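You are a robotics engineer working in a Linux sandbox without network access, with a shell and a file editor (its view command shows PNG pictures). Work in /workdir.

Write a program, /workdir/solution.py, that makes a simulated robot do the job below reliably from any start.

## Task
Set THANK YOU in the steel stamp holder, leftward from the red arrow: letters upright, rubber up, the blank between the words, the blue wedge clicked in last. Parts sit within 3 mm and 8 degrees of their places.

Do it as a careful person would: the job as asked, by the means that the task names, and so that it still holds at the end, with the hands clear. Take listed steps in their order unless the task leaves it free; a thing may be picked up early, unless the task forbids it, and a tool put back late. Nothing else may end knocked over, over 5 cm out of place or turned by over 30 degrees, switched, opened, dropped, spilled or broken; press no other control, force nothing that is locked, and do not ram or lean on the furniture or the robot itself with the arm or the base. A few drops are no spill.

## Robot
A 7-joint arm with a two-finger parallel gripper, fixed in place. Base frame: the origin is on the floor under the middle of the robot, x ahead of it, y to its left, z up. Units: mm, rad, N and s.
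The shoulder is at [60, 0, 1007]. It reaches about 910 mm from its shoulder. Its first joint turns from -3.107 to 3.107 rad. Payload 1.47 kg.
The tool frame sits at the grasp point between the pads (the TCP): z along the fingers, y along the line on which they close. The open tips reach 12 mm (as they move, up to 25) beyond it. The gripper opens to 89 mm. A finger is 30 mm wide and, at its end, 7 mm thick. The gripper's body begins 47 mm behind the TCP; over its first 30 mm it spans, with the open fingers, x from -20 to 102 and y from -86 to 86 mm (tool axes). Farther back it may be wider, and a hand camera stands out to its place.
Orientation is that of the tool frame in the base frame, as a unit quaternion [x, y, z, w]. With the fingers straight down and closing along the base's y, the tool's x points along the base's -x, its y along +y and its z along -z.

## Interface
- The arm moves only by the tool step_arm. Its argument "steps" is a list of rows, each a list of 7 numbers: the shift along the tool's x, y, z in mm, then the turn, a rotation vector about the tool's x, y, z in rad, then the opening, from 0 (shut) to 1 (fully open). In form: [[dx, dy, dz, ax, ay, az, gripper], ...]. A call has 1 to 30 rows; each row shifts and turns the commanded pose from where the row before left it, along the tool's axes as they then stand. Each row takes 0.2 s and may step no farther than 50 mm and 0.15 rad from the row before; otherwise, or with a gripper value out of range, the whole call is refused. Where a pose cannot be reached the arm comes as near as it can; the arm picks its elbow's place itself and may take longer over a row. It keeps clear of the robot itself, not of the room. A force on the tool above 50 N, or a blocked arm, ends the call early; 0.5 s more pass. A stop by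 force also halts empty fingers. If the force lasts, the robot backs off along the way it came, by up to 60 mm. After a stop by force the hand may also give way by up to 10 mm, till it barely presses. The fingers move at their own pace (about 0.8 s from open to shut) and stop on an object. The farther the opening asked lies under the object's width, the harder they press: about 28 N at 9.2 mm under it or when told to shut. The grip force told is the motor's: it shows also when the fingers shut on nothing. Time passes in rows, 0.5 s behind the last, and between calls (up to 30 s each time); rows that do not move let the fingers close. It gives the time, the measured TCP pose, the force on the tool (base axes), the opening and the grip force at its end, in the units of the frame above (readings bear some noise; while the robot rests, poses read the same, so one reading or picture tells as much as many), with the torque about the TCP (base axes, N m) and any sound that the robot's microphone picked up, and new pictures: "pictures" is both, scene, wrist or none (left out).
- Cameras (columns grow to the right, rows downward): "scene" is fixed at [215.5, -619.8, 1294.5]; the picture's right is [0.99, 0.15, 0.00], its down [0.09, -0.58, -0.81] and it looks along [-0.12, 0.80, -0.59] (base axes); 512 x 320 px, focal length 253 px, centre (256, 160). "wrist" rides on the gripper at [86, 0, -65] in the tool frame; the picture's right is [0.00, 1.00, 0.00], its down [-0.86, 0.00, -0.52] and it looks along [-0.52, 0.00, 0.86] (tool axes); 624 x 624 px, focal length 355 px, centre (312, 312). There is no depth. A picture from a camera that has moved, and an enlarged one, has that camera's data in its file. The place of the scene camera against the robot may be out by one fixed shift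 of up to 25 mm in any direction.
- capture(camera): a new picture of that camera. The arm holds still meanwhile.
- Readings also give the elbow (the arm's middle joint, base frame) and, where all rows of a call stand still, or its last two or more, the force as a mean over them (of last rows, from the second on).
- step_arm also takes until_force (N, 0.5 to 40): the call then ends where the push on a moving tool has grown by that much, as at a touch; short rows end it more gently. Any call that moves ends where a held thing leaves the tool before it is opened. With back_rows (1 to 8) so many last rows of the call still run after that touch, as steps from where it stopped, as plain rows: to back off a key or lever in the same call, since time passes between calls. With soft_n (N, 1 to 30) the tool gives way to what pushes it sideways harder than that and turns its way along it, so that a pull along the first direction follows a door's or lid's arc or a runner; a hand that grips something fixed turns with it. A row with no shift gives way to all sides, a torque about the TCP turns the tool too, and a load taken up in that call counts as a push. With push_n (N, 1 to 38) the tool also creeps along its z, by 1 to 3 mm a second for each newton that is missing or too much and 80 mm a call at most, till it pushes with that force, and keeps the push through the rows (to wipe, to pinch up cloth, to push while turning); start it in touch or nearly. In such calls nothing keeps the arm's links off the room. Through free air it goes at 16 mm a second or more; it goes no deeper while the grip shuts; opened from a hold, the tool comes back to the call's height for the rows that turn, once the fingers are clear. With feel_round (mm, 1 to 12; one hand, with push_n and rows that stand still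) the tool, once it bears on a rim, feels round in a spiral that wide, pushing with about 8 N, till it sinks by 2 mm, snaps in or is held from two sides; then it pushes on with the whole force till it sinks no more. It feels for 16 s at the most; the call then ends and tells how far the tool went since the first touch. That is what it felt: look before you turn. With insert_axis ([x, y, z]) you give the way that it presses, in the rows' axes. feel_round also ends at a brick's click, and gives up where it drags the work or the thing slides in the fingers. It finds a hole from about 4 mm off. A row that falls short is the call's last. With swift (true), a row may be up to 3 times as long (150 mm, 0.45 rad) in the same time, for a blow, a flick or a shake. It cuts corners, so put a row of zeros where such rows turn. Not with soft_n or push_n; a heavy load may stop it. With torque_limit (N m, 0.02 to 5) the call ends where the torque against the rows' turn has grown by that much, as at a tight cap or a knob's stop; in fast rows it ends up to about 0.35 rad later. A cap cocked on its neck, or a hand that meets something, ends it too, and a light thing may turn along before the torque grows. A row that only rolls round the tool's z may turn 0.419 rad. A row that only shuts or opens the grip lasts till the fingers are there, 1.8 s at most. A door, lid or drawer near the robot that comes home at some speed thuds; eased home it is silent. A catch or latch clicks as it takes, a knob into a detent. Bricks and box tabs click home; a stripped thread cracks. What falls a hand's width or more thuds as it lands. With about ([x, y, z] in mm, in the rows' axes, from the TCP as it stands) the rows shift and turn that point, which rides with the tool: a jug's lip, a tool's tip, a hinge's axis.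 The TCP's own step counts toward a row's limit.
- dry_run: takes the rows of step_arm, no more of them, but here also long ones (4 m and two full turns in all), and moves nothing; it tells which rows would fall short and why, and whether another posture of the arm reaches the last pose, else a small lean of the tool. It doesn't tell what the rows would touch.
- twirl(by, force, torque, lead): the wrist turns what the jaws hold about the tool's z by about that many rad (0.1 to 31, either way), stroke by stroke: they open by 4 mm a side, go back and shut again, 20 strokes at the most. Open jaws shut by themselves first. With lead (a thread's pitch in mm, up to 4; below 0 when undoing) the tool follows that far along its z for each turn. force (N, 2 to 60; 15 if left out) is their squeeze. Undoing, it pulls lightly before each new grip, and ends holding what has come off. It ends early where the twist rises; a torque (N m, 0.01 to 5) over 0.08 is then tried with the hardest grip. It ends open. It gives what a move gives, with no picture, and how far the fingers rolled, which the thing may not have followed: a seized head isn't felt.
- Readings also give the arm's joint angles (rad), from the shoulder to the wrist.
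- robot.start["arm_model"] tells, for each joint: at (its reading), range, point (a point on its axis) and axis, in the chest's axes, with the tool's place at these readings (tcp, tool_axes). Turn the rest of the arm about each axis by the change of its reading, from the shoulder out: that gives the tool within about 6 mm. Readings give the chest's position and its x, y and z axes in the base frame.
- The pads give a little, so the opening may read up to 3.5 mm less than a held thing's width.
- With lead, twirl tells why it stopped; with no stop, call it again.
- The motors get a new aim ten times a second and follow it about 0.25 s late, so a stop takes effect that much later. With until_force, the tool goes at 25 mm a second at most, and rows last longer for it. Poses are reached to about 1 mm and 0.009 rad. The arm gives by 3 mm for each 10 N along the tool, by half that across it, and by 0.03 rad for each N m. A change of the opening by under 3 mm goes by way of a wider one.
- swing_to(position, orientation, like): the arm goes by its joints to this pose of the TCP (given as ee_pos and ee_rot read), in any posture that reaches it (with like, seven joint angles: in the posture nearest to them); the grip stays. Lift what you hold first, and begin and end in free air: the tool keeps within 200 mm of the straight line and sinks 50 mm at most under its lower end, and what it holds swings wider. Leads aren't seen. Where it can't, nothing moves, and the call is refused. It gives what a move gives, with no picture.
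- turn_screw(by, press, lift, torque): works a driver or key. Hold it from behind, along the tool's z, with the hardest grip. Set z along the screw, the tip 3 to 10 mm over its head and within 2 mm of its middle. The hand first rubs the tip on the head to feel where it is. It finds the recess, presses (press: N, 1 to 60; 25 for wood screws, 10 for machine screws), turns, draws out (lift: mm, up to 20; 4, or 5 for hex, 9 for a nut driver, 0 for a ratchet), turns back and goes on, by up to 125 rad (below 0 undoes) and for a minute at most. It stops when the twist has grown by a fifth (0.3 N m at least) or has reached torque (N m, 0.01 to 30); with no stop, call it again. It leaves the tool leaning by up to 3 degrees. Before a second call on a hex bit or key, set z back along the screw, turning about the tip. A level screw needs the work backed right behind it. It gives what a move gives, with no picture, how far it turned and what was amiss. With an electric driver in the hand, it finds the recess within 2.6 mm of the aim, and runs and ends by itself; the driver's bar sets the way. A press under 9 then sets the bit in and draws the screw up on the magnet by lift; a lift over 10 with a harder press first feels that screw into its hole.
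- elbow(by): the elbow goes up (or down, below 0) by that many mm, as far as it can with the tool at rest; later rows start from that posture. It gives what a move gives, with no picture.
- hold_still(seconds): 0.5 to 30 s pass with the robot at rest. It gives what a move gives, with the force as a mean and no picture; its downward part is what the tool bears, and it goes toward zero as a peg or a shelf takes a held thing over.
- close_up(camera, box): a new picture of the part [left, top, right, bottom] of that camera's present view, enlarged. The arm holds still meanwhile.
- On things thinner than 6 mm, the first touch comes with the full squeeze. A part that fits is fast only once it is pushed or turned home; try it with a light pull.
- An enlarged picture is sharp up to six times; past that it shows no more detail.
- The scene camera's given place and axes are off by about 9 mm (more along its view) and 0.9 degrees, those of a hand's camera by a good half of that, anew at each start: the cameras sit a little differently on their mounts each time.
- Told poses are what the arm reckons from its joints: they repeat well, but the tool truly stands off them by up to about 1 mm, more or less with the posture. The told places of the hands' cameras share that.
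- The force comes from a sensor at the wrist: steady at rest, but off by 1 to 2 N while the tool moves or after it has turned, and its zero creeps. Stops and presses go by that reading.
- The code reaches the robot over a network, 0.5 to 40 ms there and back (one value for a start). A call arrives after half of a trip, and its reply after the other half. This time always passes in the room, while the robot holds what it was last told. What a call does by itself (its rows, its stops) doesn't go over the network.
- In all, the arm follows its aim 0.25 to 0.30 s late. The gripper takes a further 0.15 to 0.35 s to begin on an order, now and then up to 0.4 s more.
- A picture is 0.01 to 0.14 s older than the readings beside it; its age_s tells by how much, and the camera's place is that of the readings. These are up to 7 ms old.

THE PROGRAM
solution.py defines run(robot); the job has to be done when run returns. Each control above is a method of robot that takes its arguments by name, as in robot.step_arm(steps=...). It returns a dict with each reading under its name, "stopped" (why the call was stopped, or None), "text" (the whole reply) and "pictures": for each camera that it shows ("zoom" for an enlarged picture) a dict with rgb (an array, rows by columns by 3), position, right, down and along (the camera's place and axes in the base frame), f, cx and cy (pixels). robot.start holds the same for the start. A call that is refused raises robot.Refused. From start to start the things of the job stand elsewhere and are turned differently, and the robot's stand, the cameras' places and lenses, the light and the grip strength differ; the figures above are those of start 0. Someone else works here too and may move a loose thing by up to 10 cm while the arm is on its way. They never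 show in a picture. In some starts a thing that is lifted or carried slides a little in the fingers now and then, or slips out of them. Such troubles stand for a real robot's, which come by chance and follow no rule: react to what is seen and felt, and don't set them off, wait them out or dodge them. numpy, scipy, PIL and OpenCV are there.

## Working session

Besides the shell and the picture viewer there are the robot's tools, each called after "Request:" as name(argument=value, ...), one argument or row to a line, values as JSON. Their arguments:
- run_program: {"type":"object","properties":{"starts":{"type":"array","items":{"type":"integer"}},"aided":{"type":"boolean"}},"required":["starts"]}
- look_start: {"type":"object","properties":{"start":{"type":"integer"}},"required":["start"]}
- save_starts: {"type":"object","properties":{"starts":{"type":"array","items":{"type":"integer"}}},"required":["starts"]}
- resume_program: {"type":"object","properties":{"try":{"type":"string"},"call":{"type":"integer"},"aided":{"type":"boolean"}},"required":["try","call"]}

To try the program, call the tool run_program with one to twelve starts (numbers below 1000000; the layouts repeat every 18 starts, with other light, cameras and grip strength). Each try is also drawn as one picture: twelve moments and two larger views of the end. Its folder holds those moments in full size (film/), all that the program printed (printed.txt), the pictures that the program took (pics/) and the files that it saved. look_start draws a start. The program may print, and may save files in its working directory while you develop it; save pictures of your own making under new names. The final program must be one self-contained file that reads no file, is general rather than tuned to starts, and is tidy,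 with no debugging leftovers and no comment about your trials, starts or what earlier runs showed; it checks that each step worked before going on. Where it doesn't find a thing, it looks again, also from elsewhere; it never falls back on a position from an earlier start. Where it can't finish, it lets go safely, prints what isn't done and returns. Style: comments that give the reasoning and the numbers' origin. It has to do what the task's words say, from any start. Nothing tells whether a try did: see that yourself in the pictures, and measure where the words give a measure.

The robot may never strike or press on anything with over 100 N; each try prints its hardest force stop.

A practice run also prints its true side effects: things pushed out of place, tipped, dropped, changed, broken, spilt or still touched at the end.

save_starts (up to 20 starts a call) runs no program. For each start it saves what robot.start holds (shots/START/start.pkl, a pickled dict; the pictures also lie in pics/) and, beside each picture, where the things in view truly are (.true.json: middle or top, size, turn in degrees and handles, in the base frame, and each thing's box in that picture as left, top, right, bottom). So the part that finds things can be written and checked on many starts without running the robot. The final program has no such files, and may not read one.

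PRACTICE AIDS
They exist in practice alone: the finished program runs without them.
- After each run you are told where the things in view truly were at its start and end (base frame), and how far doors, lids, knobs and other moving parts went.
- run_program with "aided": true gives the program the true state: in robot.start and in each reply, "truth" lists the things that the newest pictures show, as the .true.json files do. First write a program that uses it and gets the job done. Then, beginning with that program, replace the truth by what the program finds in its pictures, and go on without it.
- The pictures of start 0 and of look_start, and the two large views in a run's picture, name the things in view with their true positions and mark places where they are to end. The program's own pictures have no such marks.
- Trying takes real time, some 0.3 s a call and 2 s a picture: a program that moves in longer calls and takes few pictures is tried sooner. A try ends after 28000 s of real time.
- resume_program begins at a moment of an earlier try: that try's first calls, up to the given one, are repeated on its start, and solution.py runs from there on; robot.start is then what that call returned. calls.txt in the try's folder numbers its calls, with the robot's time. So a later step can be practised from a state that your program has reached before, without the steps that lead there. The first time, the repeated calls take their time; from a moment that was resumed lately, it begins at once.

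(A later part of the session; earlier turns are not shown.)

Request:
run_program(
  starts=[100,101,102,103,104,105,106,107,108],
  aided=false,
)

```text
start 100: the program ran to its end; ended at 604 s after 392 calls; force stops 0; side effects: none; picture: runs/036_start100/film.png
truly, at the start (base frame, mm): letter t block middle [371.0, 333.0, 777.0], turned 22.0 degrees; letter h block middle [541.0, 63.0, 777.0], turned -149.0 degrees; letter a block middle [413.0, 238.0, 777.0], turned 36.0 degrees; letter n block middle [616.0, 18.0, 777.0], turned 43.0 degrees; letter k block middle [512.0, 100.0, 777.0], turned -149.0 degrees; blank stamp block middle [745.0, 47.0, 776.0], turned -124.0 degrees; letter y block middle [450.0, 152.0, 777.0], turned 13.0 degrees; letter o block middle [563.0, 303.0, 785.0], turned -45.0 degrees; letter u block middle [621.0, 157.0, 785.0], turned -45.0 degrees; blue wedge middle [714.0, 102.0, 778.0], turned -20.0 degrees; letter f block middle [475.0, 215.0, 785.0], turned -45.0 degrees; letter e block middle [587.0, 191.0, 785.0], turned -45.0 degrees
truly, at the end (base frame, mm): letter t block middle [478.0, 364.0, 783.0], turned -45.0 degrees; letter h block middle [465.0, 377.0, 783.0], turned -45.0 degrees; letter a block middle [452.0, 390.0, 783.0], turned -45.0 degrees; letter n block middle [439.0, 402.0, 783.0], turned -45.0 degrees; letter k block middle [427.0, 415.0, 783.0], turned -45.0 degrees; blank stamp block middle [414.0, 428.0, 782.0], turned 135.0 degrees; letter y block middle [401.0, 441.0, 783.0], turned -45.0 degrees; letter o block middle [388.0, 453.0, 783.0], turned -45.0 degrees; letter u block middle [376.0, 466.0, 783.0], turned -45.0 degrees; blue wedge middle [363.0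, 479.0, 784.0], turned 135.0 degrees; steel stamp holder middle [417.0, 417.0, 769.0], turned -45.0 degrees; letter f block middle [475.0, 215.0, 785.0], turned -45.0 degrees; letter l block middle [597.0, 269.0, 785.0], turned -45.0 degrees; letter e block middle [587.0, 191.0, 785.0], turned -45.0 degrees; inner tile bottom flap middle [596.0, 538.0, 763.0], turned to 12.1 degrees (shut 180.0, open 0.0); letter stamp rack middle [587.0, 191.0, 767.0], turned -45.0 degrees
truly, parts that move: inner tile bottom flap turns from 180 (shut) to 0 (open) degrees: 12.1 at the start, 12.1 to 12.1 on the way, 12.1 at the end; inner tile left flap turns from 180 (shut) to 0 (open) degrees: 16.1 at the start, 16.1 to 16.1 on the way, 16.1 at the end; outer tile bottom flap turns from 180 (shut) to 0 (open) degrees: 10.1 at the start, 10.1 to 10.1 on the way, 10.1 at the end; outer tile right flap turns from 180 (shut) to 0 (open) degrees: 14.1 at the start, 14.1 to 14.1 on the way, 14.1 at the end
THANK YOU is set and the wedge has clicked in.

start 101: the program ran to its end; ended at 611 s after 388 calls; force stops 0; side effects: none; picture: runs/036_start101/film.png
truly, at the start (base frame, mm): letter t block middle [649.0, -56.0, 777.0], turned 19.0 degrees; letter h block middle [710.0, 151.0, 785.0], turned -45.0 degrees; letter a block middle [498.0, 183.0, 777.0], turned -62.0 degrees; letter n block middle [776.0, -24.0, 777.0], turned -37.0 degrees; letter k block middle [476.0, 132.0, 777.0], turned -51.0 degrees; blank stamp block middle [628.0, 290.0, 776.0], turned -131.0 degrees; letter y block middle [599.0, 8.0, 777.0], turned -31.0 degrees; letter o block middle [417.0, 243.0, 777.0], turned 57.0 degrees; letter u block middle [551.0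, 54.0, 777.0], turned -9.0 degrees; blue wedge middle [470.0, 224.0, 778.0], turned -21.0 degrees; steel stamp holder middle [488.0, 347.0, 769.0], turned -45.0 degrees; letter f block middle [555.0, 130.0, 785.0], turned -45.0 degrees
truly, at the end (base frame, mm): letter t block middle [548.0, 293.0, 783.0], turned -45.0 degrees; letter h block middle [535.0, 306.0, 783.0], turned 135.0 degrees; letter a block middle [523.0, 319.0, 783.0], turned -45.0 degrees; letter n block middle [510.0, 331.0, 783.0], turned -45.0 degrees; letter k block middle [497.0, 344.0, 783.0], turned -45.0 degrees; blank stamp block middle [484.0, 357.0, 782.0], turned -45.0 degrees; letter y block middle [472.0, 370.0, 783.0], turned -45.0 degrees; letter o block middle [459.0, 382.0, 783.0], turned -45.0 degrees; letter u block middle [446.0, 395.0, 783.0], turned -45.0 degrees; blue wedge middle [433.0, 408.0, 784.0], turned 135.0 degrees; steel stamp holder middle [488.0, 346.0, 769.0], turned -45.0 degrees; letter f block middle [555.0, 130.0, 785.0], turned -45.0 degrees; bread tile middle [693.0, 493.0, 762.0], turned -46.0 degrees; letter stamp rack middle [666.0, 107.0, 767.0], turned -45.0 degrees; outer tile right flap middle [658.0, 583.0, 763.0], turned to 14.1 degrees (shut 180.0, open 0.0); bread tile middle [636.0, 609.0, 762.0], turned -51.0 degrees
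truly, parts that move: inner tile bottom flap turns from 180 (shut) to 0 (open) degrees: 12.1 at the start, 12.1 to 12.1 on the way, 12.1 at the end; inner tile left flap turns from 180 (shut) to 0 (open) degrees: 16.1 at the start, 16.1 to 16.1 on the way, 16.1 at the end; outer tile bottom flap turns from 180 (shut) to 0 (open) degrees: 10.1 at the start, 10.1 to 10.1 on the way, 10.1 at the end; outer tile right flap turns from 180 (shut) to 0 (open) degrees: 14.1 at the start, 14.1 to 14.1 on the way, 14.1 at the end; outer tile left flap turns from 180 (shut) to 0 (open) degrees: 9.1 at the start, 9.1 to 9.1 on the way, 9.1 at the end
THANK YOU is set and the wedge has clicked in.

start 102: the program ran to its end; ended at 570 s after 392 calls; force stops 0; side effects: none; picture: runs/036_start102/film.png
truly, at the start (base frame, mm): letter t block middle [542.0, 7.0, 785.0], turned -45.0 degrees; letter h block middle [397.0, 76.0, 777.0], turned -149.0 degrees; letter a block middle [484.0, 231.0, 777.0], turned -36.0 degrees; letter n block middle [706.0, -20.0, 777.0], turned 18.0 degrees; letter k block middle [629.0, 95.0, 785.0], turned -45.0 degrees; blank stamp block middle [334.0, 188.0, 776.0], turned -67.0 degrees; letter y block middle [564.0, -100.0, 777.0], turned -141.0 degrees; letter o block middle [282.0, 178.0, 777.0], turned -123.0 degrees; letter u block middle [465.0, 1.0, 777.0], turned -178.0 degrees; blue wedge middle [621.0, -63.0, 778.0], turned 6.0 degrees; letter f block middle [440.0, 109.0, 785.0], turned -45.0 degrees; letter e block middle [552.0, 85.0, 785.0], turned -45.0 degrees; letter stamp rack middle [552.0, 85.0, 767.0], turned -45.0 degrees; letter l block middle [561.0, 163.0, 785.0], turned -45.0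 degrees
truly, at the end (base frame, mm): letter t block middle [442.0, 258.0, 783.0], turned -45.0 degrees; letter h block middle [430.0, 271.0, 783.0], turned 135.0 degrees; letter a block middle [417.0, 283.0, 783.0], turned -45.0 degrees; letter n block middle [404.0, 296.0, 783.0], turned -45.0 degrees; letter k block middle [391.0, 309.0, 783.0], turned -45.0 degrees; blank stamp block middle [379.0, 322.0, 782.0], turned 135.0 degrees; letter y block middle [366.0, 334.0, 783.0], turned -45.0 degrees; letter o block middle [353.0, 347.0, 783.0], turned -45.0 degrees; letter u block middle [341.0, 360.0, 783.0], turned -45.0 degrees; blue wedge middle [328.0, 373.0, 784.0], turned 134.0 degrees; steel stamp holder middle [382.0, 311.0, 769.0], turned -45.0 degrees; letter f block middle [440.0, 109.0, 785.0], turned -45.0 degrees; letter l block middle [561.0, 163.0, 785.0], turned -45.0 degrees; letter e block middle [552.0, 85.0, 785.0], turned -45.0 degrees; inner tile bottom flap middle [561.0, 432.0, 763.0], turned to 12.1 degrees (shut 180.0, open 0.0); letter stamp rack middle [552.0, 85.0, 767.0], turned -45.0 degrees
truly, parts that move: inner tile bottom flap turns from 180 (shut) to 0 (open) degrees: 12.1 at the start, 12.1 to 12.1 on the way, 12.1 at the end; inner tile left flap turns from 180 (shut) to 0 (open) degrees: 16.1 at the start, 16.1 to 16.1 on the way, 16.1 at the end; outer tile bottom flap turns from 180 (shut) to 0 (open) degrees: 10.1 at the start, 10.1 to 10.1 on the way, 10.1 at the end; inner tile right flap turns from 180 (shut) to 0 (open) degrees: 28.1 at the start, 28.1 to 28.1 on the way, 28.1 at the end; outer tile right flap turns from 180 (shut) to 0 (open) degrees: 14.1 at the start, 14.1 to 14.1 on the way, 14.1 at the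 end
THANK YOU is set and the wedge has clicked in.

start 103: the program ran to its end; ended at 802 s after 532 calls; force stops 0; side effects: none; picture: runs/036_start103/film.png
truly, at the start (base frame, mm): letter t block middle [535.0, 232.0, 777.0], turned 67.0 degrees; letter h block middle [217.0, 410.0, 777.0], turned -133.0 degrees; letter a block middle [202.0, 525.0, 777.0], turned 68.0 degrees; letter n block middle [435.0, 170.0, 777.0], turned -69.0 degrees; letter k block middle [493.0, 186.0, 777.0], turned 151.0 degrees; blank stamp block middle [350.0, 251.0, 776.0], turned 10.0 degrees; letter y block middle [318.0, 300.0, 769.0], turned 27.0 degrees; letter o block middle [391.0, 211.0, 777.0], turned -132.0 degrees; letter u block middle [581.0, 251.0, 777.0], turned -126.0 degrees; blue wedge middle [478.0, 300.0, 786.0], turned -45.0 degrees; letter f block middle [298.0, 392.0, 785.0], turned -45.0 degrees; letter e block middle [410.0, 368.0, 785.0], turned -45.0 degrees; letter l block middle [420.0, 445.0, 785.0], turned -45.0 degrees; letter stamp rack middle [410.0, 368.0, 767.0], turned -45.0 degrees; steel stamp holder middle [240.0, 594.0, 769.0], turned -45.0 degrees; printed box card middle [575.0, 476.0, 762.0], turned -63.0 degrees
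truly, at the end (base frame, mm): letter t block middle [301.0, 541.0, 783.0], turned -45.0 degrees; letter h block middle [288.0, 553.0, 783.0], turned -45.0 degrees; letter a block middle [275.0, 566.0, 783.0], turned -45.0 degrees; letter n block middle [262.0, 579.0, 783.0], turned -45.0 degrees; letter k block middle [250.0, 592.0, 783.0], turned -45.0 degrees; blank stamp block middle [237.0, 604.0, 782.0], turned -45.0 degrees; letter y block middle [224.0, 617.0, 783.0], turned -45.0 degrees; letter o block middle [212.0, 630.0, 783.0], turned -45.0 degrees; letter u block middle [199.0, 642.0, 783.0], turned -45.0 degrees; blue wedge middle [186.0, 655.0, 784.0], turned 135.0 degrees; steel stamp holder middle [240.0, 594.0, 769.0], turned -45.0 degrees; letter f block middle [298.0, 392.0, 785.0], turned -45.0 degrees; letter l block middle [420.0, 445.0, 785.0], turned -45.0 degrees; letter e block middle [410.0, 368.0, 785.0], turned -45.0 degrees; letter stamp rack middle [410.0, 368.0, 767.0], turned -45.0 degrees; bread tile middle [445.0, 740.0, 762.0], turned -46.0 degrees
truly, parts that move: inner tile bottom flap turns from 180 (shut) to 0 (open) degrees: 12.1 at the start, 12.1 to 12.1 on the way, 12.1 at the end; inner tile left flap turns from 180 (shut) to 0 (open) degrees: 16.1 at the start, 16.1 to 16.1 on the way, 16.1 at the end; outer tile bottom flap turns from 180 (shut) to 0 (open) degrees: 10.1 at the start, 10.1 to 10.1 on the way, 10.1 at the end
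Looking again: K is not where it was.
Looking again: a move fell short (stopped in row 19: the held thing left the tool; the commanded pose is now the measured one).
THANK YOU is set and the wedge has clicked in.

start 104: the program ran to its end; ended at 589 s after 376 calls; force stops 0; side effects: none; picture: runs/036_start104/film.png
truly, at the start (base frame, mm): letter t block middle [246.0, 334.0, 777.0], turned -170.0 degrees; letter h block middle [700.0, 121.0, 777.0], turned 128.0 degrees; letter a block middle [476.0, 354.0, 777.0], turned 108.0 degrees; letter n block middle [382.0, 174.0, 777.0], turned 21.0 degrees; letter k block middle [594.0, 201.0, 785.0], turned -45.0 degrees; blank stamp block middle [600.0, 18.0, 776.0], turned -54.0 degrees; letter y block middle [332.0, 245.0, 777.0], turned -100.0 degrees; letter o block middle [490.0, 35.0, 777.0], turned 107.0 degrees; letter u block middle [550.0, 157.0, 785.0], turned -45.0 degrees; blue wedge middle [635.0, 95.0, 778.0], turned -52.0 degrees; steel stamp holder middle [346.0, 417.0, 769.0], turned -45.0 degrees; letter f block middle [404.0, 215.0, 785.0], turned -45.0 degrees
truly, at the end (base frame, mm): letter t block middle [406.0, 364.0, 783.0], turned -45.0 degrees; letter h block middle [394.0, 377.0, 783.0], turned 135.0 degrees; letter a block middle [381.0, 389.0, 783.0], turned -45.0 degrees; letter n block middle [368.0, 402.0, 783.0], turned -45.0 degrees; letter k block middle [356.0, 415.0, 783.0], turned -45.0 degrees; blank stamp block middle [343.0, 428.0, 782.0], turned 135.0 degrees; letter y block middle [330.0, 440.0, 783.0], turned -45.0 degrees; letter o block middle [317.0, 453.0, 783.0], turned 135.0 degrees; letter u block middle [304.0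, 466.0, 783.0], turned -45.0 degrees; blue wedge middle [292.0, 479.0, 784.0], turned 136.0 degrees; steel stamp holder middle [346.0, 417.0, 769.0], turned -45.0 degrees; letter f block middle [404.0, 215.0, 785.0], turned -45.0 degrees; letter l block middle [526.0, 269.0, 785.0], turned -45.0 degrees; letter e block middle [516.0, 191.0, 785.0], turned -45.0 degrees; letter stamp rack middle [516.0, 191.0, 767.0], turned -45.0 degrees; bread tile middle [551.0, 563.0, 762.0], turned -46.0 degrees
truly, parts that move: outer tile bottom flap turns from 180 (shut) to 0 (open) degrees: 10.1 at the start, 10.1 to 10.1 on the way, 10.1 at the end; inner tile bottom flap turns from 180 (shut) to 0 (open) degrees: 12.1 at the start, 12.1 to 12.1 on the way, 12.1 at the end
THANK YOU is set and the wedge has clicked in.

start 105: the program ran to its end; ended at 595 s after 372 calls; force stops 0; side effects: none; picture: runs/036_start105/film.png
truly, at the start (base frame, mm): letter t block middle [465.0, 143.0, 777.0], turned -162.0 degrees; letter h block middle [693.0, 96.0, 777.0], turned 0.0 degrees; letter a block middle [508.0, 393.0, 777.0], turned 147.0 degrees; letter n block middle [598.0, 61.0, 777.0], turned -68.0 degrees; letter k block middle [711.0, 137.0, 777.0], turned -131.0 degrees; blank stamp block middle [528.0, 76.0, 776.0], turned -64.0 degrees; letter y block middle [358.0, 303.0, 777.0], turned 83.0 degrees; letter o block middle [527.0, 338.0, 785.0], turned -45.0 degrees; letter u block middle [505.0, 115.0, 777.0], turned -9.0 degrees; blue wedge middle [389.0, 332.0, 778.0], turned 140.0 degrees; steel stamp holder middle [382.0, 453.0, 769.0], turned -45.0 degrees; letter f block middle [440.0, 250.0, 785.0], turned -45.0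 degrees; letter l block middle [561.0, 304.0, 785.0], turned -45.0 degrees; letter e block middle [551.0, 226.0, 785.0], turned -45.0 degrees
truly, at the end (base frame, mm): letter t block middle [442.0, 400.0, 783.0], turned -45.0 degrees; letter h block middle [429.0, 412.0, 783.0], turned -45.0 degrees; letter a block middle [416.0, 425.0, 783.0], turned -45.0 degrees; letter n block middle [403.0, 437.0, 783.0], turned 135.0 degrees; letter k block middle [391.0, 450.0, 783.0], turned -45.0 degrees; blank stamp block middle [378.0, 463.0, 782.0], turned 135.0 degrees; letter y block middle [365.0, 476.0, 783.0], turned -45.0 degrees; letter o block middle [353.0, 489.0, 783.0], turned 135.0 degrees; letter u block middle [340.0, 502.0, 783.0], turned -45.0 degrees; blue wedge middle [327.0, 514.0, 784.0], turned -45.0 degrees; steel stamp holder middle [382.0, 453.0, 769.0], turned -45.0 degrees; letter f block middle [440.0, 250.0, 785.0], turned -45.0 degrees; letter l block middle [561.0, 304.0, 785.0], turned -45.0 degrees; letter e block middle [551.0, 226.0, 785.0], turned -45.0 degrees; letter stamp rack middle [551.0, 226.0, 767.0], turned -45.0 degrees; bread tile middle [587.0, 599.0, 762.0], turned -46.0 degrees
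truly, parts that move: inner tile bottom flap turns from 180 (shut) to 0 (open) degrees: 12.1 at the start, 12.1 to 12.1 on the way, 12.1 at the end; inner tile left flap turns from 180 (shut) to 0 (open) degrees: 16.1 at the start, 16.1 to 16.1 on the way, 16.1 at the end; outer tile bottom flap turns from 180 (shut) to 0 (open) degrees: 10.1 at the start, 10.1 to 10.1 on the way, 10.1 at the end
THANK YOU is set and the wedge has clicked in.

start 106: the program ran to its end; ended at 1361 s after 591 calls; force stops 1, the hardest at 50 N; side effects: none; picture: runs/036_start106/film.png
truly, at the start (base frame, mm): letter t block middle [720.0, -2.0, 777.0], turned 120.0 degrees; letter h block middle [666.0, 200.0, 785.0], turned -45.0 degrees; letter a block middle [430.0, 200.0, 777.0], turned -26.0 degrees; letter n block middle [475.0, 110.0, 777.0], turned -177.0 degrees; letter k block middle [656.0, 122.0, 786.0], turned -135.0 degrees; blank stamp block middle [533.0, 75.0, 776.0], turned 100.0 degrees; letter y block middle [410.0, 291.0, 777.0], turned 54.0 degrees; letter o block middle [645.0, -29.0, 777.0], turned 143.0 degrees; letter u block middle [554.0, 300.0, 777.0], turned -168.0 degrees; blue wedge middle [782.0, 32.0, 778.0], turned 4.0 degrees; letter f block middle [510.0, 180.0, 785.0], turned -45.0 degrees; letter e block middle [622.0, 156.0, 785.0], turned -45.0 degrees; letter stamp rack middle [622.0, 156.0, 767.0], turned -45.0 degrees; letter l block middle [632.0, 234.0, 785.0], turned -45.0 degrees; steel stamp holder middle [452.0, 382.0, 769.0], turned -45.0 degrees; printed box card middle [787.0, 264.0, 762.0], turned -63.0 degrees
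truly, at the end (base frame, mm): letter t block middle [513.0, 329.0, 783.0], turned -45.0 degrees; letter h block middle [500.0, 342.0, 783.0], turned -45.0 degrees; letter a block middle [487.0, 355.0, 783.0], turned -45.0 degrees; letter n block middle [475.0, 367.0, 783.0], turned 135.0 degrees; letter k block middle [462.0, 380.0, 783.0], turned -45.0 degrees; blank stamp block middle [449.0, 393.0, 782.0], turned -45.0 degrees; letter y block middle [437.0, 405.0, 783.0], turned -45.0 degrees; letter o block middle [424.0, 418.0, 783.0], turned -45.0 degrees; letter u block middle [411.0, 431.0, 783.0], turned -45.0 degrees; blue wedge middle [398.0, 444.0, 784.0], turned -45.0 degrees; steel stamp holder middle [453.0, 382.0, 769.0], turned -45.0 degrees; letter f block middle [512.0, 181.0, 785.0], turned -45.0 degrees; letter l block middle [634.0, 235.0, 785.0], turned -45.0 degrees; inner tile bottom flap middle [632.0, 503.0, 763.0], turned to 12.1 degrees (shut 180.0, open 0.0); letter e block middle [624.0, 157.0, 785.0], turned -45.0 degrees; letter stamp rack middle [623.0, 157.0, 767.0], turned -45.0 degrees
truly, parts that move: inner tile bottom flap turns from 180 (shut) to 0 (open) degrees: 12.1 at the start, 12.1 to 12.1 on the way, 12.1 at the end; inner tile left flap turns from 180 (shut) to 0 (open) degrees: 16.1 at the start, 16.1 to 16.1 on the way, 16.1 at the end; outer tile bottom flap turns from 180 (shut) to 0 (open) degrees: 10.1 at the start, 10.1 to 10.1 on the way, 10.1 at the end; outer tile right flap turns from 180 (shut) to 0 (open) degrees: 14.1 at the start, 14.1 to 14.1 on the way, 14.1 at the end
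Looking again: K was jammed in the rack.
Looking again: Y sits too badly in the hand to go into the slot.
THANK YOU is set and the wedge has clicked in.

start 107: the program ran to its end; ended at 612 s after 394 calls; force stops 0; side effects: none; picture: runs/036_start107/film.png
truly, at the start (base frame, mm): letter t block middle [350.0, 97.0, 777.0], turned 180.0 degrees; letter h block middle [741.0, 12.0, 777.0], turned -53.0 degrees; letter a block middle [681.0, 28.0, 777.0], turned 136.0 degrees; letter n block middle [472.0, 76.0, 785.0], turned -45.0 degrees; letter k block middle [616.0, -17.0, 777.0], turned -38.0 degrees; blank stamp block middle [482.0, 154.0, 784.0], turned -45.0 degrees; letter y block middle [345.0, 260.0, 777.0], turned -60.0 degrees; letter o block middle [492.0, 232.0, 785.0], turned -45.0 degrees; letter u block middle [485.0, -21.0, 777.0], turned -177.0 degrees; blue wedge middle [584.0, 52.0, 786.0], turned -45.0 degrees; steel stamp holder middle [346.0, 346.0, 769.0], turned -45.0 degrees; letter l block middle [526.0, 198.0, 785.0], turned -45.0 degrees; letter f block middle [404.0, 144.0, 785.0], turned -45.0 degrees; inner tile bottom flap middle [526.0, 467.0, 763.0], turned to 12.1 degrees (shut 180.0, open 0.0); inner tile right flap middle [575.0, 468.0, 765.0], turned to 28.1 degrees (shut 180.0, open 0.0); bread tile middle [552.0, 492.0, 762.0], turned -46.0 degrees
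truly, at the end (base frame, mm): letter t block middle [407.0, 293.0, 783.0], turned -45.0 degrees; letter h block middle [394.0, 306.0, 783.0], turned -45.0 degrees; letter a block middle [382.0, 319.0, 783.0], turned -45.0 degrees; letter n block middle [369.0, 332.0, 783.0], turned 135.0 degrees; letter k block middle [356.0, 345.0, 783.0], turned -45.0 degrees; blank stamp block middle [344.0, 357.0, 782.0], turned 135.0 degrees; letter y block middle [331.0, 370.0, 783.0], turned -45.0 degrees; letter o block middle [318.0, 383.0, 783.0], turned 135.0 degrees; letter u block middle [305.0, 395.0, 783.0], turned -45.0 degrees; blue wedge middle [293.0, 408.0, 784.0], turned 135.0 degrees; steel stamp holder middle [347.0, 347.0, 769.0], turned -45.0 degrees; letter f block middle [404.0, 144.0, 785.0], turned -45.0 degrees; letter l block middle [526.0, 198.0, 785.0], turned -45.0 degrees; letter e block middle [516.0, 120.0, 785.0], turned -45.0 degrees; letter stamp rack middle [516.0, 120.0, 767.0], turned -45.0 degrees; bread tile middle [552.0, 492.0, 762.0], turned -46.0 degrees
truly, parts that move: inner tile bottom flap turns from 180 (shut) to 0 (open) degrees: 12.1 at the start, 12.1 to 12.1 on the way, 12.1 at the end; inner tile right flap turns from 180 (shut) to 0 (open) degrees: 28.1 at the start, 28.1 to 28.1 on the way, 28.1 at the end; inner tile left flap turns from 180 (shut) to 0 (open) degrees: 16.1 at the start, 16.1 to 16.1 on the way, 16.1 at the end; outer tile bottom flap turns from 180 (shut) to 0 (open) degrees: 10.1 at the start, 10.1 to 10.1 on the way, 10.1 at the end
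THANK YOU is set and the wedge has clicked in.

start 108: the program ran to its end; ended at 731 s after 489 calls; force stops 0; side effects: none; picture: runs/036_start108/film.png
truly, at the start (base frame, mm): letter t block middle [514.0, 37.0, 777.0], turned 134.0 degrees; letter h block middle [594.0, -19.0, 777.0], turned -66.0 degrees; letter a block middle [452.0, 71.0, 777.0], turned 176.0 degrees; letter n block middle [581.0, 33.0, 777.0], turned 76.0 degrees; letter k block middle [599.0, 238.0, 785.0], turned -45.0 degrees; blank stamp block middle [282.0, 323.0, 776.0], turned 116.0 degrees; letter y block middle [310.0, 241.0, 777.0], turned 154.0 degrees; letter o block middle [497.0, 340.0, 785.0], turned -45.0 degrees; letter u block middle [417.0, 121.0, 777.0], turned -79.0 degrees; blue wedge middle [640.0, 59.0, 778.0], turned -167.0 degrees; letter f block middle [410.0, 252.0, 785.0], turned -45.0 degrees; letter e block middle [521.0, 228.0, 785.0], turned -45.0 degrees; letter l block middle [531.0, 306.0, 785.0], turned -45.0 degrees; letter stamp rack middle [521.0, 228.0, 767.0], turned -45.0 degrees; steel stamp holder middle [346.0, 417.0, 769.0], turned -45.0 degrees; printed box card middle [681.0, 300.0, 762.0], turned -63.0 degrees
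truly, at the end (base frame, mm): letter t block middle [406.0, 364.0, 783.0], turned -45.0 degrees; letter h block middle [393.0, 377.0, 783.0], turned -45.0 degrees; letter a block middle [381.0, 390.0, 783.0], turned -45.0 degrees; letter n block middle [368.0, 402.0, 783.0], turned -45.0 degrees; letter k block middle [355.0, 415.0, 783.0], turned -45.0 degrees; blank stamp block middle [342.0, 427.0, 782.0], turned -45.0 degrees; letter y block middle [330.0, 440.0, 783.0], turned -45.0 degrees; letter o block middle [317.0, 453.0, 783.0], turned 135.0 degrees; letter u block middle [304.0, 466.0, 783.0], turned -45.0 degrees; blue wedge middle [291.0, 478.0, 784.0], turned -44.0 degrees; steel stamp holder middle [346.0, 417.0, 769.0], turned -45.0 degrees; letter f block middle [410.0, 252.0, 785.0], turned -45.0 degrees; letter l block middle [531.0, 306.0, 785.0], turned -45.0 degrees; letter e block middle [521.0, 228.0, 785.0], turned -45.0 degrees; letter stamp rack middle [521.0, 228.0, 767.0], turned -45.0 degrees; bread tile middle [551.0, 563.0, 762.0], turned -46.0 degrees
truly, parts that move: inner tile bottom flap turns from 180 (shut) to 0 (open) degrees: 12.1 at the start, 12.1 to 12.1 on the way, 12.1 at the end; inner tile left flap turns from 180 (shut) to 0 (open) degrees: 16.1 at the start, 16.1 to 16.1 on the way, 16.1 at the end; outer tile bottom flap turns from 180 (shut) to 0 (open) degrees: 10.1 at the start, 10.1 to 10.1 on the way, 10.1 at the end
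Looking again: H is not where it was.
Looking again: a move fell short (stopped in row 9: the held thing left the tool; the commanded pose is now the measured one).
THANK YOU is set and the wedge has clicked in.
```

```bash
cd /workdir && ls runs/036_start104/pics/*.png | tail -5 && python3 - <<'EOF'
import glob,cv2,numpy as np
f=sorted(glob.glob('runs/036_start104/pics/*.png'))[-4:]
ims=[cv2.resize(cv2.imread(x),(700,700),interpolation=cv2.INTER_CUBIC) for x in f]
cv2.imwrite('dev/a.png',np.vstack([np.hstack(ims[:2]),np.hstack(ims[2:])]))
EOF
```

```text
runs/036_start104/pics/397_zoom.png
runs/036_start104/pics/414_zoom.png
runs/036_start104/pics/416_zoom.png
runs/036_start104/pics/419_zoom.png
runs/036_start104/pics/421_zoom.png
```

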